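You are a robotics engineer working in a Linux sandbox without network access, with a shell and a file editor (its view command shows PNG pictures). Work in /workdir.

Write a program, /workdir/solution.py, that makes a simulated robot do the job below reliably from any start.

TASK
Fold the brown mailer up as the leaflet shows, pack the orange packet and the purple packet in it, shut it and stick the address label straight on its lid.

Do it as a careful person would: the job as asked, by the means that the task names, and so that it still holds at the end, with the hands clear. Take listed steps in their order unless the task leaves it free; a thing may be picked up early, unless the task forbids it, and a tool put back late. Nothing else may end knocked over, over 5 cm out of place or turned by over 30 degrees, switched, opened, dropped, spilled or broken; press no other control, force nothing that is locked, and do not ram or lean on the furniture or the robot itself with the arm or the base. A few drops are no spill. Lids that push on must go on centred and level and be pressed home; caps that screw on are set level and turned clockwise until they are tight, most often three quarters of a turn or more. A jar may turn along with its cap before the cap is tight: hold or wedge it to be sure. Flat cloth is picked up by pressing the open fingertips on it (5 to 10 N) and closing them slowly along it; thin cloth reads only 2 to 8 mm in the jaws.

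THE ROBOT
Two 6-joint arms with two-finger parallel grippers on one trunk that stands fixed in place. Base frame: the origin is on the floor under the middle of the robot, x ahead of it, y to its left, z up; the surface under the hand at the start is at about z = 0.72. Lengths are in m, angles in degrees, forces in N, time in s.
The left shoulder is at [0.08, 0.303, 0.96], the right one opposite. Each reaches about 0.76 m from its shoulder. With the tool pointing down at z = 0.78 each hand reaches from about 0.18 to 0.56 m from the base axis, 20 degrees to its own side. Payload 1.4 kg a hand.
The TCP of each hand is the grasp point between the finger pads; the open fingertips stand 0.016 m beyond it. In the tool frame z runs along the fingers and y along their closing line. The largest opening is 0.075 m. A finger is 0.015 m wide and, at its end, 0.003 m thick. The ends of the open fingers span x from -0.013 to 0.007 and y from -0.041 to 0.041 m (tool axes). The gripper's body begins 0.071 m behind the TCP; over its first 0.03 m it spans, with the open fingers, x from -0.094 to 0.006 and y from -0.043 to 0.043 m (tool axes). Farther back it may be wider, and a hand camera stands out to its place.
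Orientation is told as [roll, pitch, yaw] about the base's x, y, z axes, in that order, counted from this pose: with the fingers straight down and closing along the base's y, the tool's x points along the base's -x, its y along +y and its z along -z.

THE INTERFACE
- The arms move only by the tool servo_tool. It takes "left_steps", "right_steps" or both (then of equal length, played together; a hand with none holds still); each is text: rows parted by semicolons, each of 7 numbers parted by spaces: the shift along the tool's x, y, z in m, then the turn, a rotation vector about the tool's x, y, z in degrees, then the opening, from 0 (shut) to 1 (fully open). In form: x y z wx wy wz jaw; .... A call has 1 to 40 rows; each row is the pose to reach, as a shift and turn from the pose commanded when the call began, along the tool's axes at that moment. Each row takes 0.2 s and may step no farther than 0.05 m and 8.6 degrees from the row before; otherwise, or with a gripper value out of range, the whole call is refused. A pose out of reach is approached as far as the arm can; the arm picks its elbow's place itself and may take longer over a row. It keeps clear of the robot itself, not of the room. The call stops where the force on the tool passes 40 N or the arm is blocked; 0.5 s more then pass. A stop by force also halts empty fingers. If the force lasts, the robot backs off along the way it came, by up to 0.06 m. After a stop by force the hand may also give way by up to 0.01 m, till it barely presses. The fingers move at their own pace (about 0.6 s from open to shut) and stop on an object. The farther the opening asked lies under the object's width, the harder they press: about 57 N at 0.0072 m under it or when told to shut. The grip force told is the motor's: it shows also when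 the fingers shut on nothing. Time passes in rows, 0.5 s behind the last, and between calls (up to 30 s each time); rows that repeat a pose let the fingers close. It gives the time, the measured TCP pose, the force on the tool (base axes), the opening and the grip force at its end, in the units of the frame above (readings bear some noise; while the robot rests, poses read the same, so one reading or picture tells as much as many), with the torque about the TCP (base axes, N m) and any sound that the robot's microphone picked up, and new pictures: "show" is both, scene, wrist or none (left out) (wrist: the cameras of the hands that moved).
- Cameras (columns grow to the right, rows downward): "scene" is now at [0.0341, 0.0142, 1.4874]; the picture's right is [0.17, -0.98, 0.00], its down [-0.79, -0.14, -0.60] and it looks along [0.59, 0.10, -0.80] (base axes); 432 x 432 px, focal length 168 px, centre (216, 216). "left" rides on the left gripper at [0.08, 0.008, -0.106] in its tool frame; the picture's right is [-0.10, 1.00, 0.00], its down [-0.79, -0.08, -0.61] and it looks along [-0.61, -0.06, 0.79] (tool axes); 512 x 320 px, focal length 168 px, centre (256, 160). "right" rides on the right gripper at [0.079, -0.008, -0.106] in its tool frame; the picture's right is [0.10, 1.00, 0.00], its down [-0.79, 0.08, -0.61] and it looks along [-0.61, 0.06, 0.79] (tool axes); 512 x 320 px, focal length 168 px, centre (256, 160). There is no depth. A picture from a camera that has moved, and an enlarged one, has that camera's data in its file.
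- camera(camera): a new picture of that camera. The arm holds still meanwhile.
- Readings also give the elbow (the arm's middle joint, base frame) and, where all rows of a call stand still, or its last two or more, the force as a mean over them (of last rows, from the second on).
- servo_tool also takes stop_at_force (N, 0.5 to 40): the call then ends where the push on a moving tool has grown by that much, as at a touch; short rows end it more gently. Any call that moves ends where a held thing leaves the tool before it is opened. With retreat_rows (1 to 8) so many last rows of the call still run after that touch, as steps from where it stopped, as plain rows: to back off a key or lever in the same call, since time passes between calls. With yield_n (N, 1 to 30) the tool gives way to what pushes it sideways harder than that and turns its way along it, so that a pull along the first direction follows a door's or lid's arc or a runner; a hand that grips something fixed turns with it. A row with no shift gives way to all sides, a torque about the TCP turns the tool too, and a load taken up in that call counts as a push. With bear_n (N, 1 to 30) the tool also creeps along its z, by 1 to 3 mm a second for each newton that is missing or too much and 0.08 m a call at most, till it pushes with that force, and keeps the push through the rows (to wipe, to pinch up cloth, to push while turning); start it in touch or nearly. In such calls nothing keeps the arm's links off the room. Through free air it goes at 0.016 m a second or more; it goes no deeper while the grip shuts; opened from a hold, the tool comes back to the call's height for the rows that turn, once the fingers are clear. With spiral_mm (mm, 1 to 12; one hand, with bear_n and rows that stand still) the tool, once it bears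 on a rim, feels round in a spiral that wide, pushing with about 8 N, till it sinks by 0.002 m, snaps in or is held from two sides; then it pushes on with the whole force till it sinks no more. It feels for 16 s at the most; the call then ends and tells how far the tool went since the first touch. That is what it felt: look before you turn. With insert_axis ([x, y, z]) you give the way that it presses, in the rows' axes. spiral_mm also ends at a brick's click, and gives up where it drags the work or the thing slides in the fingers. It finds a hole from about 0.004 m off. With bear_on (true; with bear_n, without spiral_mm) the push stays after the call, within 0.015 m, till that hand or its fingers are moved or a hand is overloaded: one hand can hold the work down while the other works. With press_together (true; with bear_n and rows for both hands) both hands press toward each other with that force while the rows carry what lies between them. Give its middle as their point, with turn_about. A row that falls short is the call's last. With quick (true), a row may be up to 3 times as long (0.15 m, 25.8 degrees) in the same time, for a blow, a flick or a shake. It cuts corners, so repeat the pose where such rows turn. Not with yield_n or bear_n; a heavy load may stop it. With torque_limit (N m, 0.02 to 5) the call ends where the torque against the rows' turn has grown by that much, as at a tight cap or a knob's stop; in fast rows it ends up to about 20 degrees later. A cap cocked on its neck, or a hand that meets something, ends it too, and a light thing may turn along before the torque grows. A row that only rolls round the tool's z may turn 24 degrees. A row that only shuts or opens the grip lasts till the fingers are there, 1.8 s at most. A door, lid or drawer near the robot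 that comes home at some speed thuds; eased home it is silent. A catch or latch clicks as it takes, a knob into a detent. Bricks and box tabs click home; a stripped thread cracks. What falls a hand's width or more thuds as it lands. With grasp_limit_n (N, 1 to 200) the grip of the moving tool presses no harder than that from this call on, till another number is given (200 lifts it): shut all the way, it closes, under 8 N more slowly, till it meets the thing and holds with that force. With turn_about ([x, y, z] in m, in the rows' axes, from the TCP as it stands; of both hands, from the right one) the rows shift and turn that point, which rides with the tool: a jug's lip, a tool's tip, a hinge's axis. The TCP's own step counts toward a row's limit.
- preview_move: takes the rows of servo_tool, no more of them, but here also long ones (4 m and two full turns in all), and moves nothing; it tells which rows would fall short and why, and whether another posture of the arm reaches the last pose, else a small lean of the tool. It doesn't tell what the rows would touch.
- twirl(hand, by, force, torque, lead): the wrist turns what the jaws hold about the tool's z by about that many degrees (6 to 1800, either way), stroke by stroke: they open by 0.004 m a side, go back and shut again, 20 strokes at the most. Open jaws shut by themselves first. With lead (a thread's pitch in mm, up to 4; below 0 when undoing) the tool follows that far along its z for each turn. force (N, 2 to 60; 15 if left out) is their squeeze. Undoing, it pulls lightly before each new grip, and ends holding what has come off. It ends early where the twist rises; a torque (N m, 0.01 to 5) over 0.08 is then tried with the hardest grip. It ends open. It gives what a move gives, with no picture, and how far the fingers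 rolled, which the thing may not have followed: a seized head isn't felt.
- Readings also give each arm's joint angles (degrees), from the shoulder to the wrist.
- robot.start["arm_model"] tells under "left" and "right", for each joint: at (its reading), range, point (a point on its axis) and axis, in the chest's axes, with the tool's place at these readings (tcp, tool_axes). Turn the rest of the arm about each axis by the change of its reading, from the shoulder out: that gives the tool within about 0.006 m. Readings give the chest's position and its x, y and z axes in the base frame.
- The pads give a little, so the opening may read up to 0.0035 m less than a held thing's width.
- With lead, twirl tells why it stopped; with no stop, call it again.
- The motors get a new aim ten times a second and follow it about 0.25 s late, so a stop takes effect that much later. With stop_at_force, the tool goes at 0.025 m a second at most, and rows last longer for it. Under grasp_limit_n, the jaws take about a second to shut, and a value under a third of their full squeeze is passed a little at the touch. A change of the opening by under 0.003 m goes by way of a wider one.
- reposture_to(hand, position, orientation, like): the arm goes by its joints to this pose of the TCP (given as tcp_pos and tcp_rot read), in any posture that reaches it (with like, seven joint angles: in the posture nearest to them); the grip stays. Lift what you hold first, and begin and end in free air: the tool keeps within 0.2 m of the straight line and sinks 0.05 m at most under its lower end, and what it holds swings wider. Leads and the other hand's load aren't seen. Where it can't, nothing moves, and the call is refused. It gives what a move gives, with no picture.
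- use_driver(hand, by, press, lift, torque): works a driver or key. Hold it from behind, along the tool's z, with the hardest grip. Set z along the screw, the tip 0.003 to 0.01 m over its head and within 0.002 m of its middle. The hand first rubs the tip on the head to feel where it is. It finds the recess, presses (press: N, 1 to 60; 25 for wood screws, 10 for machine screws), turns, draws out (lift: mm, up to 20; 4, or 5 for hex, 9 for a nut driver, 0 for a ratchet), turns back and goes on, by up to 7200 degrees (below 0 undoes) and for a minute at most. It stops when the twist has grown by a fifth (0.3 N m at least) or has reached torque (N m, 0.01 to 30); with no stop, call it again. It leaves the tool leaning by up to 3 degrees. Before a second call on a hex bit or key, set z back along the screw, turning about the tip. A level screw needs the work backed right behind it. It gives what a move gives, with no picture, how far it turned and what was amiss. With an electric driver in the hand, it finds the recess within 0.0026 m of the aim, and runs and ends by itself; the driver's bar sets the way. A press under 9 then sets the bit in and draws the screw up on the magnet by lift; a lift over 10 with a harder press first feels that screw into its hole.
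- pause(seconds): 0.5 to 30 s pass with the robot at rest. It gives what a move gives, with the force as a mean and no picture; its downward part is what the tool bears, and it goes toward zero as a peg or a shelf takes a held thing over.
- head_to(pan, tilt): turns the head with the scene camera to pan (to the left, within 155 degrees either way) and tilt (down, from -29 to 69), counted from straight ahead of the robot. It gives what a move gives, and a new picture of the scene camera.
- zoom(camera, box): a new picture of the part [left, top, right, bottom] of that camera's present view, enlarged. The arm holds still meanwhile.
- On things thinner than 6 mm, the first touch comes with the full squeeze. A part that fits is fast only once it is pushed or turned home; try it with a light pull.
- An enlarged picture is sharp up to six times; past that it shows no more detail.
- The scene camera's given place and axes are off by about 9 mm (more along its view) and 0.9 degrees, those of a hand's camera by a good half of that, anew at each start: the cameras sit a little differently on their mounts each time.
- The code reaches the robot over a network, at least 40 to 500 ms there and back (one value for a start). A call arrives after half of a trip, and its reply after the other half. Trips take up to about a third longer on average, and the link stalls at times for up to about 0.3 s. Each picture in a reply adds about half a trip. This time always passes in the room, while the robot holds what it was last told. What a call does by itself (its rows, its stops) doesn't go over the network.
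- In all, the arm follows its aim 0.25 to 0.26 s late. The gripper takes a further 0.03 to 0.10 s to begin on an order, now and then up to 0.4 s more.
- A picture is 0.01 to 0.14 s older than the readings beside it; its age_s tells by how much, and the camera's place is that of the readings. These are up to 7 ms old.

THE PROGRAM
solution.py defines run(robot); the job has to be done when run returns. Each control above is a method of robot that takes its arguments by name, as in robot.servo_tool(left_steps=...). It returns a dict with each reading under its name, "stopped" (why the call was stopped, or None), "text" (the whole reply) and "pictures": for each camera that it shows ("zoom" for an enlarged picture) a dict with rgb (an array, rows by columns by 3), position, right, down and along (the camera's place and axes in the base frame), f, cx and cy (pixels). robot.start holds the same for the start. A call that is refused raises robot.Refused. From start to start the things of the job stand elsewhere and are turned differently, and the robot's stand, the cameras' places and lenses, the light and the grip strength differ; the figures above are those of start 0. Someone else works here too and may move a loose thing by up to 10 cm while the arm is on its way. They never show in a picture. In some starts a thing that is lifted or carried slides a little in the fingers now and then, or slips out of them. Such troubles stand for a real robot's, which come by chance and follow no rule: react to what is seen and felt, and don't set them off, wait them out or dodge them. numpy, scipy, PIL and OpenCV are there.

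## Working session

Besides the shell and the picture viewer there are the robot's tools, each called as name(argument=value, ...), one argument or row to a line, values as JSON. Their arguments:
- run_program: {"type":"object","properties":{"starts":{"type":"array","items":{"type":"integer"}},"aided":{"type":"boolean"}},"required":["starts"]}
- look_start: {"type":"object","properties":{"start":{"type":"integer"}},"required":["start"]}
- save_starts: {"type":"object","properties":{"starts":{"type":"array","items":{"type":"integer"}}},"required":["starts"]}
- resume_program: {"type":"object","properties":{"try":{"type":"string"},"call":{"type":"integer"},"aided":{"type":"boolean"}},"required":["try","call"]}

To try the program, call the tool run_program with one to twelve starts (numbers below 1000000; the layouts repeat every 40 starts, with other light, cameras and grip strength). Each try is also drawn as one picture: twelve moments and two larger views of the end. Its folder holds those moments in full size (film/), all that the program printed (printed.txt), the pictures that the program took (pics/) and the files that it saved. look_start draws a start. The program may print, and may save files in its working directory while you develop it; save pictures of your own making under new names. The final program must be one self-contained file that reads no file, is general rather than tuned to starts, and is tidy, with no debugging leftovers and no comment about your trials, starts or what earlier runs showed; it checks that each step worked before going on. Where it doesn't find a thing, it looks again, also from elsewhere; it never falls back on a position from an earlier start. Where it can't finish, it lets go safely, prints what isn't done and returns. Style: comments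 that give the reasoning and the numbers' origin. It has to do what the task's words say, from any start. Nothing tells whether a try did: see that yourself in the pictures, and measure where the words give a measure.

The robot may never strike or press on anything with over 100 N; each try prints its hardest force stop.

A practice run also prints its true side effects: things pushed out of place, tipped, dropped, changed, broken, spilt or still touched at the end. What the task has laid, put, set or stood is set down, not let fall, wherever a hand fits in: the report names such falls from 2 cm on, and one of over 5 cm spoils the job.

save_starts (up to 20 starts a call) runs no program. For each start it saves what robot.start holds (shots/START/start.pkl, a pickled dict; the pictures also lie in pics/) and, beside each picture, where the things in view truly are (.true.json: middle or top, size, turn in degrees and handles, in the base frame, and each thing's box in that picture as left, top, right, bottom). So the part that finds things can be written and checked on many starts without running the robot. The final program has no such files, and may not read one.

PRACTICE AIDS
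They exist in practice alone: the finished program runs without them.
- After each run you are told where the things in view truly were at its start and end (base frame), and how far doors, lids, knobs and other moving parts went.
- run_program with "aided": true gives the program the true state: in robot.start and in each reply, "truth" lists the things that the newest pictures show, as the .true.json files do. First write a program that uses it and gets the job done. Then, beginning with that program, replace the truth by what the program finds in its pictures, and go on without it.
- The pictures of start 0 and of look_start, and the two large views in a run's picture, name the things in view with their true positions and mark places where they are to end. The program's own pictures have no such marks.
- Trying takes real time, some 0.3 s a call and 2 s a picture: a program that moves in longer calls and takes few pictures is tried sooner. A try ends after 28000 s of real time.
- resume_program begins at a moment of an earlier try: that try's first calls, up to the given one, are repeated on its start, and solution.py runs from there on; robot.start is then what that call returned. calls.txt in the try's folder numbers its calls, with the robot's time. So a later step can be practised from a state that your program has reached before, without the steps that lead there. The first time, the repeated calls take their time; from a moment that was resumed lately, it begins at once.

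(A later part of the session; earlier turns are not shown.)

```bash
cd /workdir && cat src/70_bench.py && cat /tmp/x.py
```

```text
# --------------------------------------------------------------- the bench

def stance(heading, out=0.0, back=0.0):
    """A hand's axes over the mailer: see hand_at; it leans `out` toward +x and `back` toward +y."""
    return hand_at((0, 0, 0), heading, np.hypot(out, back), atan2(back, out)).R


def placed(point, axes, spot=(0, 0, 0)):
    """The hand pose with these axes that brings `spot`, in the tips' frame, to `point`."""
    return Pose(point - axes @ spot, axes)


def flank(side, depth):
    """A spot on the outer face of a shut finger, which is 3.3 mm thick and tapers by 1 in 5."""
    return np.array([0, side * (3.3 + 0.2 * depth), -depth])


def front_edge(depth):
    return np.array([6.0, 0, -depth])


# How far, in degrees, a crease may be from where it is believed to be: lying flat or locked,
# lifted with its parent but never bent, bent earlier, and just worked on.
FIRM, FRESH, LOOSE, UNKNOWN = 0.3, 3, 5, 30
ASIDE = Pose((170, -35, 120), stance(135, 30, -12))     # where a hand waits, out of the camera's way


class Bench:
    """The mailer as last seen, and moves in its frame. These are written for the right hand and
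    the right side of the mailer, and mirrored for the left."""

    def __init__(self, rig):
        self.rig = rig
        self.box = self.home = self.table = self.packets = None
        self.angles = dict.fromkeys(FOLDS, 0.0)
        self.beliefs = dict.fromkeys(FOLDS, (0.0, FIRM))
        self.ways_out = {}

    def side(self, hand):
        """The angles of the middle panels and of those on this hand's side, by kind."""
        return {kind: self.angles[panel_name(kind, hand)] for kind in CREASES}

    def look(self, hand="right", bent=None, camera="scene"):
        """Measure the mailer's place and angles; `bent` tells where the last step should have left creases."""
        for free in set(HANDS) - set(self.ways_out):
            self.rig.get_in_step(free)
        bent = {panel_name(kind, hand): angle for kind, angle in (bent or {}).items()}
        lifted = set(bent)
        for name in FOLDS:
            if PARENT[name] in lifted:
                lifted.add(name)
                # Ears and wings may get bent by the way; the long creases of the lid do not.
                if self.beliefs[name] == (0.0, FIRM) and name not in ("lid", "tuck"):
                    self.beliefs[name] = 0.0, FRESH
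        self.beliefs |= {name: (angle, UNKNOWN) for name, angle in bent.items()}
        shape, misfit = self.fit(camera, self.box, bent, 40)
        if misfit > 0.02 and camera == "scene":
            # The mailer may have been moved out of the picture, and a wide one tells where to.
            shape, misfit = min((shape, misfit), self.fit(camera, self.fit(camera, self.box, bent, 160)[0].box, bent, 40),
                                key=lambda fitted: fitted[1])
            if misfit > 0.1:
                raise Failed("the mailer does not look as it should")
        self.angles = shape.angles
        if camera == "scene":
            self.box = shape.box
        self.beliefs |= {name: (shape.angles[name], LOOSE) for name in FOLDS if self.beliefs[name][1] > FRESH}
        return self.side(hand)

    def fit(self, camera, box, bent, margin):
        place = [*box.p[:2], box.yaw]
        expected, spread = np.array([(value, 10) for value in place] + list(self.beliefs.values())).T
        likely, before = (np.array(place + list(angles.values())) for angles in (self.angles | bent, self.angles))
        picture = self.rig.close_up(np.vstack([Shape(likely).rim(), Shape(before).rim()]), margin, camera)
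        fit = Fit(picture, self.table.card_on_mat(picture), expected, spread)
        state = fit.solve(likely, before)
        return Shape(state), fit.misfit(state)

    @staticmethod
    def mirrored(hand, pose):
        flip = -SIDE[hand]
        return Pose(pose.p * (flip, 1, 1), np.diag([flip, 1, 1]) @ pose.R @ np.diag([1, flip, 1]))

    def tip(self, hand):
        return self.mirrored(hand, self.box.inverse() @ self.rig.tip(hand))

    def waypoint(self, hand, pose, opening=0.0, force=(0, 0, 0)):
        force = self.box.R @ (np.array(force) * (-SIDE[hand], 1, 1))
        return pushing(hand, self.box @ self.mirrored(hand, pose), force), opening

    def go(self, paths, step=25.0, **options):
        """`paths` gives each hand's waypoints: a pose (fingers shut), or (pose, opening[, force])."""
        return self.rig.move(step, **options, **{
            hand: [self.waypoint(hand, *(point if isinstance(point, tuple) else (point,))) for point in path]
            for hand, path in paths.items()})

    def has_moved(self):
        """Measure the mailer's place alone."""
        before, beliefs = self.box, self.beliefs
        self.beliefs = {name: (angle, FIRM) for name, angle in self.angles.items()}
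        self.look()
        self.beliefs = beliefs
        return not is_at(self.box, before, 6)

    def lock(self, hand, angles):
        for kind, angle in angles.items():
            self.angles[panel_name(kind, hand)], self.beliefs[panel_name(kind, hand)] = angle, (angle, FIRM)

    def let_go(self, hand):
        if hand in self.ways_out:
            self.go({hand: [(self.tip(hand).shifted(3 * Z), self.rig.arms[hand].opening), *self.ways_out.pop(hand)]})
            self.rig.get_in_step(hand)

    def feel_table(self, hand, pose):
        """How much higher than at `pose` the table is. Pressed on it, the arm yields 1 mm for 3.5 N,
        and its joints' friction reads as 3 N."""
        self.go({hand: [pose.shifted(z * Z) for z in (6, -3)]}, 5)
        return (self.rig.reply[hand + "_wrist_force"][2] - 3) / 3.5 - 3

    def follow(self, hand, path, most=5.0):
        """Go through (pose, opening, force) waypoints one by one. Where the tips lag, because the
        card resists more than `force`, lean on harder, by up to `most` N."""
        axes, extra = self.box.R * (-SIDE[hand], 1, 1), np.zeros(3)
        for pose, opening, force in path:
            for _ in range(3):
                self.go({hand: [(pose, opening, force + extra)]}, 10)
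                lag = pose.p - self.tip(hand).p
                # The added 1 mm per N keeps the stiff direction, along the hand, from taking all the force.
                extra += np.linalg.solve(axes.T @ give(hand, self.rig.tip(hand)) @ axes + np.eye(3), lag)
                extra *= min(1, most / (np.linalg.norm(extra) + 1e-9))
                if np.linalg.norm(lag) < 4:
                    break


def seat_tabs(bench,hand,z):
    clicks=bench.rig.clicks
    P=lambda z,out=3:Pose((79.7,-20,z),stance(90,out,-20))
    for n,zz in ((6,36),(9,36),(12,42)):
        bench.go({hand:[(P(zz),18)]},8)
        bench.go({hand:[P(zz)]},8,rest=5,grasp_limit_n=n)
        for d in (4,8,12):
            bench.go({hand:[(P(zz)@Pose(d*Z))]},4)
            if bench.rig.clicks>clicks or np.linalg.norm(bench.rig.reply[hand+'_wrist_force'])>28: break
        bench.go({hand:[(P(zz),18)]},8,grasp_limit_n=200)
        if bench.rig.clicks>clicks: break
def before_steps(b):
    roll_side(b,'left');hold_floor(b,'left');hand='right'
    for lean,op,f,st in ((-3,0,5.5,10),(-3,0,8,10),(10,0,7,10),(22,0,7,10),(-8,30,7,10),(0,30,7,10),(-3,0,7,4),(10,0,7,4)):
        def E(x,z): return placed((x,-10,z),stance(90,lean,-23),flank(1,0) if not op else (0,-op/2,0))
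        b.go({hand:[(E(205,z),op) for z in(40,12)]});b.go({hand:[(E(205,z),op) for z in(6,-3)]},5)
        lv=(b.rig.reply[hand + "_wrist_force"][2] - 3) / 3.5 - 3.3
        b.go({hand:[(E(205,lv),op)]+[(E(196,lv),op,-f*X)]*2+[(E(196,lv-2),op,-f*X)]},6)
        x=b.tip(hand).p
        b.go({hand:[(E(195,lv+11),op,-f*X)]},st,rest=3);T=true_angles(b.rig)
        log(lean,op,f,st,'lv',lv,I_(x),I_(b.tip(hand).p),[T.get('right '+k) for k in('outer','top','inner')],err(b.rig,b.box))
        b.go({hand:[(E(196,lv+3),op,-2*X),(E(208,8),op),(E(205,30),op),E(180,30),E(180,1),E(180,30)]},12)
        b.has_moved()
```

```bash
cd /workdir && cat src/10_geometry.py src/20_kinematics.py src/50_rig.py
```

```text
import re
from contextlib import suppress
from functools import cached_property
from itertools import permutations, product

import cv2
import numpy as np
from scipy.ndimage import gaussian_filter, map_coordinates
from scipy.optimize import least_squares
from scipy.spatial.transform import Rotation

MM = 0.001
TABLE_Z = 720.0                     # from the task's text
WORK_MIDDLE, WORK_REACH = np.array([(470, 0), (310, 590)])      # the part of the table that is searched
HANDS = ("left", "right")
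X, Y, Z = np.eye(3)


class Failed(Exception):
    """A step could not be done, even after looking and trying again."""


def attempts(count, complaint):
    """For loops that are left once their step has worked: running out of tries is a failure."""
    yield from range(count)
    raise Failed(complaint)


# ---------------------------------------------------------------- geometry

def sin(degrees):
    return np.sin(np.radians(degrees))


def cos(degrees):
    return np.cos(np.radians(degrees))


def atan2(y, x):
    return np.degrees(np.arctan2(y, x))


def wrap(degrees, period=360):
    return (degrees + period / 2) % period - period / 2


def unit(v):
    v = np.asarray(v, float)
    return v / np.linalg.norm(v, axis=-1, keepdims=True)


def blend(at, table):
    """Linear interpolation between the rows of a table {where: row}."""
    return np.array([np.interp(at, list(table), column) for column in zip(*table.values())])


def rx(a):
    c, s = cos(a), sin(a)
    return np.array([[1, 0, 0], [0, c, -s], [0, s, c]])


def ry(a):
    c, s = cos(a), sin(a)
    return np.array([[c, 0, s], [0, 1, 0], [-s, 0, c]])


def rz(a):
    c, s = cos(a), sin(a)
    return np.array([[c, -s, 0], [s, c, 0], [0, 0, 1]])


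def turn(vector):
    """Rotation matrix of a rotation vector in degrees."""
    return cv2.Rodrigues(np.radians(np.asarray(vector, float)))[0]


def turn_vector(matrix):
    return Rotation.from_matrix(matrix).as_rotvec(degrees=True)


class Pose:
    """A frame: its origin p, in mm like all lengths here, and its axes as the columns of R."""

    def __init__(self, p=(0, 0, 0), R=np.eye(3)):
        self.p, self.R = np.array(p, float), np.array(R, float)

    def __matmul__(self, other):
        if isinstance(other, Pose):
            return Pose(self.p + self.R @ other.p, self.R @ other.R)
        return np.asarray(other, float) @ self.R.T + self.p

    def inverse(self):
        return Pose(-self.R.T @ self.p, self.R.T)

    def shifted(self, by):
        return Pose(self.p + by, self.R)

    def toward(self, other, share):
        return Pose(self.p + share * (other.p - self.p),
                    self.R @ turn(share * turn_vector(self.R.T @ other.R)))

    @property
    def yaw(self):
        return atan2(self.R[1, 0], self.R[0, 0])


def on_table(x, y, yaw):
    return Pose((x, y, TABLE_Z), rz(yaw))


def rectangle(left, right, near, far):
    return np.array([(left, near), (right, near), (right, far), (left, far)], float)


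def both_halves(half):
    return np.array(half + [(-x, y) for x, y in half[::-1]], float)


# -------------------------------------------------------------- kinematics
# Link lengths are those of robot.start["arm_model"]. Hand poses are those of the
# fingertips, 16 mm beyond the TCP, since all folding is done with the tips.

TCP_TO_TIP = Pose((0, 0, 16))
WRIST_TO_TIP = np.array([44.0, 0, 182.3])
TOOL_AT_ZERO = np.array([[0, 0, 1], [0, 1, 0], [-1, 0, 0.0]])
FINGERS_DOWN = np.diag([-1.0, 1, -1])
UPPER_ARM, FOREARM, FOREARM_RISE = 264.0, np.hypot(245, 60), atan2(60, 245)
JOINT_LOW = np.array([-140, -88, -72, -88, -88, -118])
JOINT_HIGH = np.array([140, 118, 85, 88, 88, 118])
SIDE = {"left": 1, "right": -1}


def arm_base(hand):
    return np.array([60.0, 300 * SIDE[hand], 960])


def forward(hand, q):
    """Tip pose for six joint angles (counted alike for both arms)."""
    pitch = q[1] + q[2] + q[3]
    wrist = (20 * X + ry(q[1]) @ (0, 0, UPPER_ARM) + ry(q[1] + q[2]) @ (245, 0, 60)
             + ry(pitch) @ (74, 0, 0))
    R = rz(q[0]) @ ry(pitch) @ rz(q[4]) @ rx(q[5]) @ TOOL_AT_ZERO
    return Pose(arm_base(hand) + rz(q[0]) @ wrist + R @ WRIST_TO_TIP, R)


def inverse(hand, tip):
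    """Joint angles, elbow up, for a tip pose. Beyond reach the elbow comes out past its limit."""
    wrist = tip.p - tip.R @ WRIST_TO_TIP - arm_base(hand)
    pan = atan2(wrist[1], wrist[0])
    M = rz(-pan) @ tip.R @ TOOL_AT_ZERO.T
    pitch = 90 + wrap(atan2(-M[2, 0], M[0, 0]) - 90)
    sway = np.degrees(np.arcsin(np.clip(M[1, 0], -1, 1)))
    roll = atan2(-M[1, 2], M[1, 1])
    out, _, up = rz(-pan) @ wrist - 20 * X - ry(pitch) @ (74, 0, 0)
    bend = np.degrees(np.arccos(np.clip(
        (out ** 2 + up ** 2 - UPPER_ARM ** 2 - FOREARM ** 2) / (2 * UPPER_ARM * FOREARM), -1, 1)))
    shoulder = atan2(out, up) - atan2(FOREARM * sin(bend), UPPER_ARM + FOREARM * cos(bend))
    elbow = bend - 90 + FOREARM_RISE
    return np.array([pan, shoulder, elbow, pitch - shoulder - elbow, sway, roll])


def joint_room(hand, tip):
    """Degrees that the joint nearest its limit has left; negative when out of reach."""
    q = inverse(hand, tip)
    return min((q - JOINT_LOW).min(), (JOINT_HIGH - q).min())


JOINT_STIFFNESS = np.array([220, 220, 220, 15, 15, 10.0])      # N m per radian, measured by pushing


def levers(hand, q):
    """How far the tips move for each joint's turn, in mm per radian."""
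    here = forward(hand, q).p
    return np.array([forward(hand, q + nudge).p - here for nudge in 0.01 * np.eye(6)]) / np.radians(0.01)


def give(hand, tip):
    """The matrix that takes a force on the tips to the way they yield, in mm per N."""
    arms = levers(hand, inverse(hand, tip))
    return arms.T / JOINT_STIFFNESS @ arms * MM


def pushing(hand, tip, force):
    """The pose to command so that the soft joints leave the tips at `tip`, pushing with `force` N."""
    q = inverse(hand, tip)
    return forward(hand, q + np.degrees(levers(hand, q) @ force * MM / JOINT_STIFFNESS))


# ----------------------------------------------------------------- the rig

FULL_OPENING = 75.0


def hand_at(p, heading, lean=0.0, toward=0.0):
    """Fingertips at p, pointing down, with the gripper's body on the `heading` side of them and
    its camera opposite; then the whole hand leant by `lean` to the side `toward`."""
    return Pose(p, turn(lean * np.array([-sin(toward), cos(toward), 0])) @ rz(heading) @ FINGERS_DOWN)


def steps_between(starts, goals, shift, angle):
    """Even steps from one (pose, opening) of each hand to the next, none over `shift` and `angle`."""
    count = 1
    for hand, (start, was) in starts.items():
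        goal, opening = goals[hand]
        # The fingers need three rows for their whole way.
        count = max(count, np.linalg.norm(goal.p - start.p) / shift, abs(opening - was) / 25.01,
                    np.linalg.norm(turn_vector(start.R.T @ goal.R)) / angle)
    return [{hand: (start.toward(goals[hand][0], share), was + share * (goals[hand][1] - was))
             for hand, (start, was) in starts.items()} for share in np.linspace(0, 1, int(np.ceil(count)) + 1)[1:]]


class Arm:
    """One arm's commanded pose, and what tells its true pose from the one that it reads."""

    def __init__(self, hand):
        self.hand = hand
        self.offsets = np.zeros(6)      # true joint angles less those read
        self.mount = None               # the camera's true pose in the tips' frame
        self.command = None
        self.in_step = True             # whether `command` is known to be the robot's own
        self.opening = FULL_OPENING

    def true(self, read):
        return forward(self.hand, inverse(self.hand, read) + self.offsets)

    def as_read(self, true):
        """The pose to ask for. Where a joint would pass its limit, the hand leans to keep the tips in place."""
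        def miss(joints):
            pose = forward(self.hand, joints + self.offsets)
            return np.r_[pose.p - true.p, 0.2 * turn_vector(true.R.T @ pose.R)]

        q, limits = inverse(self.hand, true) - self.offsets, (JOINT_LOW + 1, JOINT_HIGH - 1)
        if (q != np.clip(q, *limits)).any():
            q = least_squares(miss, np.clip(q, *limits), bounds=limits, method="dogbox", max_nfev=15).x
        return forward(self.hand, q)


class Rig:
    """Both arms and the cameras, addressed in true poses of the base frame."""

    def __init__(self, robot):
        self.robot = robot
        self.reply = robot.start
        self.clicks = 0                 # how many the microphone has picked up
        self.views = {camera: Picture(data) for camera, data in robot.start["pictures"].items()}
        self.head = None                # the scene camera's calibrated pose
        self.arms = {hand: Arm(hand) for hand in HANDS}
        for hand, arm in self.arms.items():
            arm.command = self.read(hand)
            arm.mount = arm.command.inverse() @ self.views[hand].pose

    def read(self, hand):
        roll, pitch, yaw = self.reply[hand + "_tcp_rot"]
        R = rz(yaw) @ ry(pitch) @ rx(roll) @ FINGERS_DOWN
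        return Pose(np.array(self.reply[hand + "_tcp_pos"]) / MM, R) @ TCP_TO_TIP

    def tip(self, hand):
        return self.arms[hand].true(self.read(hand))

    def aim(self, hand):
        return self.arms[hand].true(self.arms[hand].command)

    def width(self, hand):
        return self.reply[hand + "_grip_width"] / MM

    def move(self, step=25.0, rest=0, left=None, right=None, **options):
        """Go through each hand's waypoints, the n-th of both together, at most `step` mm a row.

        A waypoint is a pose or (pose, opening). Returns why the robot stopped short, or None.
        """
        paths = {hand: path if isinstance(path, list) else [path]
                 for hand, path in zip(HANDS, (left, right)) if path is not None}
        here, rows = {hand: (self.aim(hand), self.arms[hand].opening) for hand in paths}, []
        for index in range(max(map(len, paths.values()))):
            there = {hand: path[min(index, len(path) - 1)] for hand, path in paths.items()}
            there = {hand: goal if isinstance(goal, tuple) else (goal, here[hand][1]) for hand, goal in there.items()}
            rows += [{hand: (self.arms[hand].as_read(pose), opening) for hand, (pose, opening) in row.items()}
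                     for row in steps_between(here, there, step, min(7.5, step))]
            here = there
        return self.play(rows + rows[-1:] * rest, options)

    def settle(self, hand, pose, opening, within=1.5):
        """Friction stops the joints short. Aim beyond `pose` by what is missing until the tips are there."""
        aim = pose
        for _ in range(4):
            self.move(8, **{hand: (aim, opening)})
            lag = pose.p - self.tip(hand).p
            if np.linalg.norm(lag) < within:
                break
            aim = aim.shifted(0.8 * lag)

    def play(self, rows, options):
        overloads = 0
        still = {hand: (arm.command, arm.opening) for hand, arm in self.arms.items()}
        while rows:
            # The robot refuses rows of over 50 mm or 8.6 degrees, and calls of over 40 rows.
            before = [{hand: (self.arms[hand].command, self.arms[hand].opening) for hand in rows[0]}] + rows
            rows = [part for start, goal in zip(before, rows) for part in steps_between(start, goal, 46, 8.4)]
            stopped = self.send({hand: [row[hand] for row in rows[:40]] for hand in rows[0]}, options)
            if not stopped:
                rows = rows[40:]
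                continue
            # Card that gives way between the fingers looks to the robot like a lost load, and
            # card that snaps makes the force peak for a moment. Neither is a reason to give up.
            overloads += "left the tool" not in stopped
            if "stop_at_force" in options or overloads > 1:
                return stopped
            # A stop slackens the other hand too, which may have been holding the mailer down.
            done = int(re.search(r"stopped in row (\d+)", self.reply["text"])[1]) - 1
            rows = [still | row for row in rows[done:]]
        return None

    def send(self, rows, options):
        steps = {}
        for hand, path in rows.items():
            arm = self.arms[hand]
            back, lines = arm.command.inverse(), []
            for arm.command, arm.opening in path:
                shift = back @ arm.command @ TCP_TO_TIP.inverse()
                row = [*(shift.p + TCP_TO_TIP.p) * MM, *turn_vector(shift.R), arm.opening / FULL_OPENING]
                lines.append(" ".join(f"{value:.5f}" for value in row))
            steps[hand + "_steps"] = "; ".join(lines)
        self.reply = self.robot.servo_tool(**steps, **options)
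        self.clicks += self.reply["text"].count("click")
        for hand in HANDS:
            # Rows count from the robot's own command, which stays where a cut-short move ended.
            if self.reply["stopped"] or f"{hand} hand out of reach" in self.reply["text"]:
                self.arms[hand].command, self.arms[hand].in_step = self.read(hand), False
        return self.reply["stopped"]

    def get_in_step(self, hand):
        """After a stop under load, the reading may be 10 mm from the robot's command. A move to
        a pose of the base frame, made in free air, sets that command anew."""
        if not self.arms[hand].in_step:
            self.arms[hand].command, self.arms[hand].in_step = self.read(hand), True
            position, orientation, like = (self.reply[f"{hand}_{key}"] for key in ("tcp_pos", "tcp_rot", "joint angles"))
            with suppress(self.robot.Refused):
                self.reply = self.robot.reposture_to(hand=hand, position=position, orientation=orientation, like=like)

    def hand_picture(self, hand):
        picture = Picture(self.robot.camera(camera=hand)["pictures"][hand])
        picture.pose = self.tip(hand) @ self.arms[hand].mount
        return picture

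    def aim_head(self, pan):
        self.head = Picture(self.robot.head_to(pan=pan, tilt=60)["pictures"]["scene"]).pose

    def close_up(self, points, margin, camera="scene"):
        """An enlarged picture of these points and of `margin` mm around them."""
        view, points = self.views[camera], np.reshape(points, (-1, 3))
        pose = self.tip(camera) @ self.arms[camera].mount if camera in HANDS else self.head
        pixels, size = view.project(points, pose), np.array(view.rgb.shape[1::-1])
        middle = np.clip((pixels.min(0) + pixels.max(0)) / 2, 0, size - 1)
        half = np.ptp(pixels, axis=0) / 2 + view.f * margin / np.linalg.norm(points[0] - pose.p)
        half = size * (half / size).max()
        box = np.clip([middle - half, middle + half], 0, size - 1)
        picture = Picture(self.robot.zoom(camera=camera, box=[int(v) for v in box.flat])["pictures"]["zoom"])
        picture.pose = pose
        return picture

    def table_picture(self):
        corners = WORK_MIDDLE + rectangle(-1, 1, -1, 1) * WORK_REACH
        return self.close_up(np.insert(corners, 2, TABLE_Z, 1), 0)

    def wait(self, seconds):
        self.reply = self.robot.pause(seconds=seconds)

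    def park(self, *hands):
        """Out of the scene camera's view of the work, high over everything on the table."""
        self.move(40, **{hand: hand_at((240, 455 * SIDE[hand], 950), 10 * SIDE[hand]) for hand in hands})
        for hand in hands:
            self.get_in_step(hand)
```

```bash
cd /workdir && cat src/71_placing.py src/72_walls.py src/74_ears.py
```

```text
# ------------------------------------------------- laying the mailer ready
# All folds are within reach of both arms only when the front wall faces the robot, and the
# floor's middle is 360 to 400 mm ahead of it.

BLANK_MIDDLE = np.array([0, 45.0, 0])
# Around the mailer, the hands and their cameras come lower than a packet and than the feeder here:
LOW_ROOM = both_halves([(160, -150), (160, -65), (222, -65), (222, 150), (150, 230), (80, 268)])
HIGH_ROOM = both_halves([(265, -150), (295, -110), (295, 45), (268, 135), (238, 200), (150, 240), (60, 263)])


def nearer_hand(y):
    return "left" if y > 0 else "right"


def work_place(table, packets):
    """Where the blank is best folded."""
    # The finger that lifts the front wall must come down either well on the table or well off it.
    ahead = max(382, table.edge + 125) if table.edge < 275 else np.clip(382, table.edge + 62, table.edge + 88)
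    turned = Pose(R=rz(-90))
    on_packets = table.overlap(table.area([outline_at(packet, PACKET_SHAPE) for packet in packets]), [outline_at(turned, LOW_ROOM)])
    cost = (0.1 * table.overlap(table.taken, [outline_at(turned, HIGH_ROOM)]) + 6 * (on_packets > 50) + 0.001 * on_packets
            + ((table.x - ahead) / 3) ** 2 + ((table.y - 30) / 22) ** 2)
    x, y, _ = table.cheapest(cost)
    # The nearer hand does the work on the front and back walls; its end of the mailer is turned toward it.
    return on_table(x, y, -90 + SIDE[nearer_hand(y)] * np.interp(x, (320, 370), (0, 5)))


def sweep(yaw, by):
    """The outlines of the blank as it turns about its middle."""
    return [outline_at(Pose(R=rz(yaw + part)), BLANK_SHAPE - BLANK_MIDDLE[:2]) for part in np.linspace(0, by, 25)]


def turning_place(table, blank, home, packets):
    """Where the blank's middle has room for the turn that is left, and that turn."""
    short, options = wrap(home.yaw - blank.yaw), []
    for by in (short, short - 360 * np.sign(short))[:1 + (abs(short) > 140)]:
        outlines = sweep(blank.yaw, by)
        cost = (0.3 * table.overlap(table.taken, outlines, 15) + 0.006 * table.overlap(table.x < table.edge, outlines)
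                + 0.05 * table.overlap(table.area([outline_at(packet, PACKET_SHAPE) for packet in packets]), outlines, 10)
                + 0.5 * table.distance(blank @ BLANK_MIDDLE) + 0.4 * table.distance(home @ BLANK_MIDDLE) + abs(by))
        options.append((cost.min(), by, table.cheapest(cost)))
    return min(options)[:0:-1]


def pressing_at(hand, point):
    """A hand that presses on a point of the table; far out it leans toward its shoulder."""
    way = point - arm_base(hand)
    ahead, far = atan2(way[1], way[0]), np.interp(np.hypot(*way[:2]), (370, 600), (0, 1))
    return hand_at(point, ahead + SIDE[hand] * 70 * far, 36 * far, ahead + 180)


def drag(rig, paths, press=4.0):
    """Press with shut fingertips, and take what lies under them along each hand's path. The tips
    grip it with a friction of 1, the table with 0.4, and the joints need 2.5 N to move at all."""
    rig.move(30, **{hand: [(path[0].shifted(z * Z), 0) for z in (90, 10)] for hand, path in paths.items()})
    rig.move(5, **{hand: path[0].shifted(-5 * Z) for hand, path in paths.items()})
    # From here on the paths count from where the tips have come down.
    paths = {hand: [pose.shifted(rig.tip(hand).p - path[0].p) for pose in path] for hand, path in paths.items()}
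    ways = {hand: unit(np.gradient([pose.p for pose in path], axis=0) + 1e-9) for hand, path in paths.items()}
    for hand, path in paths.items():
        # The tips creep on by about 5 mm before what is under them has arrived.
        path[-1] = path[-1].shifted(ways[hand][-1] * min(5, np.linalg.norm(path[-1].p - path[0].p) / 2))
        # A hand that leans the way it goes would lift off as its tips trail, so it reaches deeper.
        path[1:] = [pose @ Pose(np.clip(3.4 * press * (0.1 - pose.R[:, 2] @ way), 0, 5) * Z)
                    for pose, way in zip(path[1:], ways[hand][1:])]
    pulls = {hand: 2.0 * way for hand, way in ways.items()}
    rig.move(5, **{hand: pushing(hand, path[0], -press * Z) for hand, path in paths.items()})
    rig.move(10, rest=1, **{hand: [pushing(hand, pose, pull - press * Z) for pose, pull in zip(path, pulls[hand])]
                            for hand, path in paths.items()})
    for _ in range(5):
        lags = {hand: (path[-1].p - rig.tip(hand).p) * (1, 1, 0) for hand, path in paths.items()}
        if max(map(np.linalg.norm, lags.values())) < 4:
            break
        for hand, lag in lags.items():
            pulls[hand][-1] += unit(lag) * np.clip(0.18 * np.linalg.norm(lag), 0, 2.5)
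        rig.move(6, **{hand: pushing(hand, path[-1], pulls[hand][-1] - press * Z) for hand, path in paths.items()})
    rig.move(15, **{hand: [pushing(hand, rig.tip(hand), -press * Z), rig.tip(hand).shifted(2 * Z),
                           rig.tip(hand).shifted(90 * Z)] for hand in paths})


def stroke_on_blank(table, blank, middle, by):
    """Both hands' paths that bring the flat blank as far toward `middle` and the turn `by` as one hold allows."""
    start = blank @ Pose(BLANK_MIDDLE)
    poses = [start.toward(Pose(middle, rz(blank.yaw + by)), share) @ Pose(-BLANK_MIDDLE) for share in np.linspace(0, 1, 9)]
    spots = [(0, 225), (0, 170), (0, -80), *both_halves([(165, 0), (115, 0), (100, -78), (100, 78), (92, 165)])]
    tracks = [np.array([pose @ (*spot, CARD) for pose in poses]) for spot in spots]
    options = []
    for left, right in permutations(tracks, 2):
        reach = np.array([np.linalg.norm((track - arm_base(hand))[:, :2], axis=1) for hand, track in zip(HANDS, (left, right))])
        room = np.min([left[:, 1] - right[:, 1] - 170, np.linalg.norm(left - right, axis=1) - 225, 570 - reach.max(0),
                       reach.min(0) - 220, np.minimum(left[:, 0], right[:, 0]) - max(table.edge + 20, 270)], 0)
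        count = np.argmin(np.r_[room > 0, False])
        options.append((count, room[:count + 1].min(), left, right))
    count, _, *best = max(options, key=lambda option: option[:2])
    return {hand: [pressing_at(hand, point) for point in track[:max(count, 3)]] for hand, track in zip(HANDS, best)}


def slide_packet(rig, packet, goal):
    """Draw a packet to `goal` under the fingertips, which reach farther than the jaws."""
    hand = min(HANDS, key=lambda hand: np.linalg.norm(packet.p - arm_base(hand)))
    # Pressed ahead of its middle, the packet would tip over its long edge.
    spot = packet @ (*unit(packet.R.T @ (goal - packet.p) + 1e-9)[:2] * (8, -7), PACKET[2] + 1)
    path = []
    for share in np.linspace(0, 1, 4):
        point = spot + share * (goal - packet.p)
        way = point - arm_base(hand)
        ahead, lean = atan2(way[1], way[0]), np.interp(np.hypot(*way[:2]), (400, 650), (0, 45))
        path.append(hand_at(point, ahead + SIDE[hand] * 80, lean, ahead + 180))
    drag(rig, {hand: path}, 3)
    rig.park(hand)


def clear_packets(rig, table, packets, needed):
    """Slide the packets out of the outlines `needed`, to the nearest free places within reach."""
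    for _ in range(5):
        cells = {colour: table.area([outline_at(packet, PACKET_SHAPE)]) for colour, packet in packets.items()}
        in_way = [colour for colour in packets if (cells[colour] * table.area(needed)).sum() > 8]
        if not in_way:
            return
        colour = max(in_way, key=lambda colour: abs(packets[colour].p[1]))
        packet, other = packets[colour], sum(cells.values()) - cells[colour]
        shape = [outline_at(Pose(R=packet.R), PACKET_SHAPE)]
        reach = np.minimum(*(table.distance(arm_base(hand)) for hand in HANDS))
        cost = (0.3 * table.overlap(table.taken + other + (table.x < table.edge), shape, 20)
                + 0.3 * table.overlap(table.area(needed), shape, 12) + table.distance(packet.p)
                + 2 * np.maximum(reach - 580, 0) + 2 * np.maximum(260 - reach, 0))
        slide_packet(rig, packet, table.cheapest(cost))
        packets |= {colour: find_packet(rig, colour) for colour in packets}


def is_at(box, home, within):
    return abs(box.p[0] - home.p[0]) < within and abs(box.p[1] - home.p[1]) < 1.5 * within and abs(wrap(box.yaw - home.yaw)) < 1 + within / 3


def lay_ready(bench):
    """Turn and slide the flat blank to where it is folded."""
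    rig, table, packets = bench.rig, bench.table, bench.packets
    bench.home = home = work_place(table, packets.values())
    for attempt in attempts(16, "the mailer does not slide into place"):
        middle, by = turning_place(table, bench.box, home, packets.values())
        clear_packets(rig, table, packets, [outline_at(home, LOW_ROOM), outline_at(bench.box, BLANK_SHAPE)])
        if is_at(bench.box, home, 6 + attempt / 2):
            return
        if abs(by) < 20:
            middle = home @ BLANK_MIDDLE
        elif np.linalg.norm(middle - bench.box @ BLANK_MIDDLE) > 35:
            by = 0
        paths = stroke_on_blank(table, bench.box, middle, np.clip(by, -70, 70))
        drag(rig, paths)
        rig.park(*HANDS)
        bench.box, _ = search_blank(rig.table_picture())
        bench.look()
        packets |= {colour: find_packet(rig, colour, packet) for colour, packet in packets.items()}


def square_up(bench, within=10):
    """Slide the partly folded mailer back to its place, by its flat sides or by the tops of its side walls."""
    for attempt in range(3):
        if is_at(bench.box, bench.home, 12 if attempt else within):
            return
        paths = {}
        for hand in HANDS:
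            bench.let_go(hand)
            spot = (Pose((79, -15, 57), stance(180, 22, -16)) if bench.side(hand)["outer"] > 80
                    else Pose((114, -8, CARD), stance(180, 20, -3)))
            paths[hand] = [bench.box.toward(bench.home, share) @ bench.mirrored(hand, spot) for share in (0, 0.5, 1)]
        drag(bench.rig, paths)
        bench.box = bench.home
        bench.go({hand: [ASIDE] for hand in HANDS})
        bench.look()


# ------------------------------------------------------ front and back walls
# Card springs back: a crease keeps only a share of the bend that it was given. It is not
# springy at the end, though, and stays wherever it is left within 20 degrees under that set.

KEPT = 0.6                          # the share of its bend that a crease keeps...
SETTING_S = 8                       # ...after it has been held bent for this long
OVERBEND = 88 / KEPT
OTHER = {"left": "right", "right": "left"}


def hold_down(bench, hand, pose, opening=0.0, way=None, is_held=False, force=14):
    """Pin the mailer to the table with this hand alone. Unless the other hand has it in its jaws
    meanwhile, look before that whether it is still there, and afterwards where it has slid to."""
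    way = [(point, opening) for point in (ASIDE, *(way or [pose.shifted(85 * Z)]), pose.shifted(9 * Z))]
    for holder in HANDS:
        bench.let_go(holder)
    for _ in () if is_held else attempts(4, "the mailer does not lie still"):
        square_up(bench, 15)
        bench.go({hand: way[:2]})
        if not bench.has_moved():
            break
        bench.rig.move(**{hand: bench.rig.aim(hand).shifted(60 * Z)})
    bench.go({hand: way[1:]})
    # The tips bear first, so that leaning on does not drag the mailer.
    bench.go({hand: [(pose.shifted(-2 * Z), opening, -push * Z) for push in (0, force)]}, 5)
    bench.ways_out[hand] = way[-2::-1]
    if not is_held:
        bench.look()


def hold_floor(bench, hand):
    """Let this hand take over the holding, unless it holds the mailer already."""
    if hand not in bench.ways_out or not is_at(bench.box, bench.home, 18):
        hold_down(bench, hand, Pose((22, 13, CARD), stance(182, 34, -15)))


def pinch_up(bench, hand, lean):
    """Lift the flat front wall with one hand: one finger pins the floor behind the crease, the
    other closes on the wall's edge 65 mm away, and the hand rocks back on the first finger."""
    def rocked(angle, width):
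        return placed((50, -42, CARD), stance(180, 8, angle), (0, -width / 2, 0))

    press, span, wide = (0, 0, -14), 65, 74
    start, end = rocked(-3, wide), rocked(lean / 2, span)
    bench.go({hand: [(start.shifted(z * Z), wide) for z in (30, 8)]})
    bench.go({hand: [(start.shifted(-2 * Z), wide), (start.shifted(-2 * Z), wide, press)]}, 5)
    bench.go({hand: [(rocked(-3, span), span - 20, press)]}, rest=3, grasp_limit_n=14)
    bench.go({hand: [(rocked(a, span - a / 10), span - 20, press) for a in np.linspace(-3, lean, 6)[1:]]})
    bench.go({hand: [(end, span - 20, press), (end, wide), (end, wide), (rocked(lean / 3, wide).shifted(10 * Z), wide)]})
    bench.go({hand: [(start.shifted((60, 0, 60)), wide)]}, grasp_limit_n=200)


def press_over(bench, hand, on_wall, side, most):
    """Press the back (`side` 1) or front (-1) wall on to the angle `most`, which the tips' place tells.
    Its ears meet the flat side panels at 135 degrees and have to bend back, which takes 10 to 20 N."""
    force, outward = 3.0, 0.0
    while force < 22:
        _, y, z = bench.tip(hand).p
        angle = atan2(z - CARD / 2, side * y - 52.5) + 2
        if angle > most - 0.5:
            break
        normal, along = np.array([(0, -side * sin(angle), cos(angle)), (0, side * cos(angle), sin(angle))])
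        # The tips creep along the card under any slanting push, so the push is steered against that.
        outward += 0.1 * (on_wall(angle).p - bench.tip(hand).p) @ along
        force += np.clip((most - angle) / 4, 1.2, 2.5)
        bench.go({hand: [(on_wall(angle + 3), 0, force * normal + outward * along)]}, 8, rest=3)
    bench.rig.wait(SETTING_S)


def draw_front_wall_up(bench, hand, rest):
    """Low down, the wall's edge only rises with a pad that leans under it and grips it by friction."""
    def astride(angle, clear=0.0):
        opening, depth = blend(angle, {10: (56, 8), 35: (56, 12), 90: (24, 14)})
        edge = folded("front", {"front": angle}) @ (40, -107.2 - clear, 0)
        return placed(edge, stance(180, 28, back_lean(bench)), (0, -opening / 2, -depth)), opening

    start, opening = astride(rest, 7)
    bench.go({hand: [(start.shifted(50 * Z), opening), (start, opening)]})
    bench.go({hand: [(*astride(a), np.interp(a, (30, 60), (4, 2)) * Y) for a in np.linspace(rest, 90, 9)]}, 6, rest=10)
    end, opening = astride(45, 6)
    bench.go({hand: [astride(68), (end, opening), (end.shifted(40 * Z), opening), ASIDE]}, 20)


def back_lean(bench):
    """How far the robot's stand lets a hand lean toward it from the front wall's edge."""
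    return np.interp(bench.box.p[0], (315, 355), (-5, -14))


def push_front_wall(bench, hand, rest, most):
    def on_wall(angle):
        depth = np.interp(angle, (18, 55, 105, 150), (18, 14, 13, 10))
        wall, axes = folded("front", {"front": angle}), stance(180, 28, np.interp(angle, (60, 105, 150), (lean, 0, -8)))
        if angle < 102:
            return placed(wall @ (40, -107.2, 0), axes, flank(-1, depth))
        return placed(wall @ (40, depth - 107.2, 0), axes, flank(-1, 0) + (angle > 135) * front_edge(0))

    lean = back_lean(bench)
    start = on_wall(rest).shifted(-12 * Y)
    bench.go({hand: [start.shifted(50 * Z), start]})
    path = [(on_wall(a), 0, 3 * np.array((0, sin(max(a, 80)), cos(max(a, 80))))) for a in np.arange(140, rest, -14)[::-1]]
    bench.go({hand: path}, 8)
    press_over(bench, hand, on_wall, -1, most)
    bench.go({hand: [on_wall(120), on_wall(95), on_wall(70), on_wall(70).shifted(50 * Z), ASIDE]}, 20)


def raise_front_wall(bench):
    hand, most, enough = nearer_hand(bench.home.p[1]), OVERBEND, 11
    for attempt in attempts(14, "the front wall does not stay up"):
        rest = bench.angles["front"]
        if rest > 84.5 - (most - OVERBEND) / 5:
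            break
        if rest < enough:
            bench.let_go(OTHER[hand])
            square_up(bench, 22)
            pinch_up(bench, hand, 33 if attempt else 26)
            bench.look(hand, {"front": 15})
            enough = 11
            continue
        if OTHER[hand] not in bench.ways_out:
            hold_down(bench, OTHER[hand], Pose((50, 34, CARD), stance(180, 40, -3)), 36)
        if rest < 35:
            draw_front_wall_up(bench, hand, rest)
            bench.look(hand, {"front": 48})
            # If the pad has missed the edge, another pinch has to lift it higher.
            enough = 25
        else:
            push_front_wall(bench, hand, rest, most)
            most += np.clip((87 - bench.look(hand, {"front": 89})["front"]) / KEPT, 0, 5)
    bench.let_go(OTHER[hand])
    square_up(bench, 9)


def on_wing_edge(angle, depth, clear=0.0, sag=0.0):
    """The fingers at the wing's far edge, by which the lid and the back wall are lifted as one."""
    wing = folded("wing", {"back": angle, "lid": sag})
    axes = stance(*blend(angle, {8: (70, -5, -30), 22: (75, 0, -42), 32: (78, 5, -42), 55: (80, 10, -30), 100: (85, 12, -5)}))
    if angle > 90:
        return placed(wing @ (86, 198 - depth, -clear), axes, front_edge(0))
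    return placed(wing @ (86, 198 + clear, 0), axes, front_edge(depth))


def swing_back_wall(bench, hand, rest):
    bench.go({hand: [on_wing_edge(rest + 12, 0, 20).shifted(60 * X), on_wing_edge(rest, 0, 15),
                     on_wing_edge(rest, 30, 12), on_wing_edge(rest, 30)]}, 15)
    bench.go({hand: [(on_wing_edge(a, np.interp(a, (rest, 90), (30, 22)), sag=7), 0, -1.5 * Y)
                     for a in np.linspace(rest, 140, 10)]}, 8)
    bench.rig.wait(SETTING_S)
    bench.go({hand: [*(on_wing_edge(a, 22) for a in (125, 110, 95, 80, 70)), on_wing_edge(70, 0).shifted(70 * X)]})


def on_back_wall(angle, force=0.0):
    axes = stance(*blend(angle, {65: (90, 48, 15), 90: (90, 45, 8), 130: (90, 25, -5)}))
    pose = placed(folded("back", {"back": angle}) @ (55, 97, 0), axes, front_edge(0))
    return pose, 0, force * np.array((0, -sin(angle), cos(angle)))


def push_back_wall(bench, hand, rest, most):
    behind = on_back_wall(min(rest, 82) - 12)[0]
    way = [Pose((165, 40, 115), stance(100, 30, -10)), Pose(behind.p + (90, 16, 22), stance(90, 35, -5)),
           Pose(behind.p + (40, 12, 12), stance(90, 45, 5)), behind]
    bench.go({hand: way})
    bench.go({hand: [on_back_wall(a, 3) for a in np.arange(136, rest, -14)[::-1]]}, 8)
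    press_over(bench, hand, lambda angle: on_back_wall(angle)[0], 1, most)
    bench.go({hand: [on_back_wall(a) for a in np.arange(most - 20, 80, -20)] + way[::-1]}, 15)


def break_back_crease(bench):
    """No finger gets under the flat lid. So the back wall is pinned, and the floor is lifted
    by the front wall instead; once the floor is down again, the lid stands off the table."""
    def gripping(lift, depth=25):
        front = bench.angles["front"] - min(lift / 3, 18)
        wall = crease("back", lift).inverse() @ folded("front", {"front": front})
        return Pose(wall @ (50, depth - 107.2, CARD / 2), wall.R @ rx(90) @ stance(180, 29, 0))

    hand = nearer_hand(bench.home.p[1])
    for _ in attempts(3, "the back wall does not lift"):
        hold_down(bench, OTHER[hand], Pose((48, 76, CARD), stance(180, 32, -4)))
        bench.go({hand: [(gripping(0, depth), 36) for depth in (-25, 25)]})
        bench.go({hand: [gripping(0)]}, rest=3)
        bench.go({hand: [(gripping(a), 0, 3 * np.array((0, sin(a), cos(a)))) for a in range(8, 49, 8)]}, 12, rest=22)
        bench.go({hand: [gripping(a) for a in (38, 28)]}, 15)
        bench.let_go(OTHER[hand])
        bench.go({hand: [gripping(a) for a in (20, 10, 0)]}, 12)
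        # The lid outweighs the floor. It is about to swing over it, too, so the flat side is held.
        hold_down(bench, OTHER[hand], Pose((157, 0, CARD), stance(180, 39, 0)), 60, is_held=True)
        bench.go({hand: [(gripping(0, depth), 30) for depth in (25, 25, -25)] + [ASIDE]})
        if bench.look(hand, {"back": 28})["back"] > 14:
            break


def raise_back_wall(bench):
    hand, most, rest = nearer_hand(bench.home.p[1]), OVERBEND, bench.angles["back"]
    for _ in attempts(4, "the back wall does not swing up"):
        if rest > 62:
            break
        swing_back_wall(bench, hand, rest)
        rest = bench.look(hand, {"back": 78})["back"]
    for attempt in attempts(5, "the back wall does not stay up"):
        if rest > 85.5 - attempt:
            break
        push_back_wall(bench, hand, rest, most)
        rest = bench.look(hand, {"back": 89})["back"]
        most += min((87 - rest) / KEPT, 5)
    bench.go({hand: [ASIDE]})
    bench.let_go(OTHER[hand])


# -------------------------------------------------------------------- ears

# Strokes that turn an ear in: the side from which the hand comes and to which it leaves, and by
# the ear's angle, the stance in which only the fingertips touch the card. The wing above the
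# back ear is in the way, so that ear is pushed half way from behind it and then from in front.
EAR_STROKES = {
    "back ear": [((45, 0, 30), {-40: (90, 45, 10), 0: (90, 45, 10), 40: (88, 50, 5), 70: (82, 56, -8), 110: (80, 60, -16)}),
                 ((10, -20, 70), {30: (172, 34, -26), 90: (180, 42, -26), 154: (190, 42, -20)})],
    "front ear": [((10, 0, 70), {-40: (180, 20, -24), 0: (180, 20, -24), 45: (180, 38, -14), 90: (165, 44, -10),
                                 154: (145, 46, -4)})]}


def turn_ear(bench, hand, ear):
    """The tip pushes low on the ear; higher up it would tip the wall over instead."""
    side = 1 if ear == "back ear" else -1

    def on_ear(angle, force=0.0):
        along, inward = np.array([(cos(angle), -side * sin(angle), 0), (-sin(angle), -side * cos(angle), 0)])
        height = np.interp(angle, (40, 75, 140), (8, 20, 15))
        return Pose((80, side * 52.5, height) + 36 * along - 5 * inward, stance(*blend(angle, stroke))), 0, force * inward

    def leaving(angle):
        pose = on_ear(angle)[0]
        return [pose, Pose(pose.p + away, pose.toward(ASIDE, 0.3).R)]

    for away, stroke in EAR_STROKES[ear]:
        first, last = min(stroke), max(stroke)
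        if first < 0:
            first = min(first, int(bench.side(hand)[ear]) - 22)
        bench.go({hand: leaving(first)[::-1]})
        bench.go({hand: [on_ear(a, 3 if a < 60 else 2) for a in range(first + 25, last, 18)]}, 8)
        bench.follow(hand, [on_ear(last, 2)])
        bench.rig.wait(SETTING_S if last > 150 else 2)
        bench.go({hand: [on_ear(a * last) for a in (0.85, 0.7, 0.55)] + leaving(0.45 * last - 10)}, 15)


def turn_ears(bench, hand):
    hold_floor(bench, OTHER[hand])
    for _ in attempts(4, f"the {hand} ears do not stay turned in"):
        ears = [ear for ear in EAR_STROKES if bench.side(hand)[ear] < 78]
        if not ears:
            break
        for ear in ears:
            turn_ear(bench, hand, ear)
        bench.go({hand: [ASIDE]})
        bench.look(hand, dict.fromkeys(ears, 90))
```

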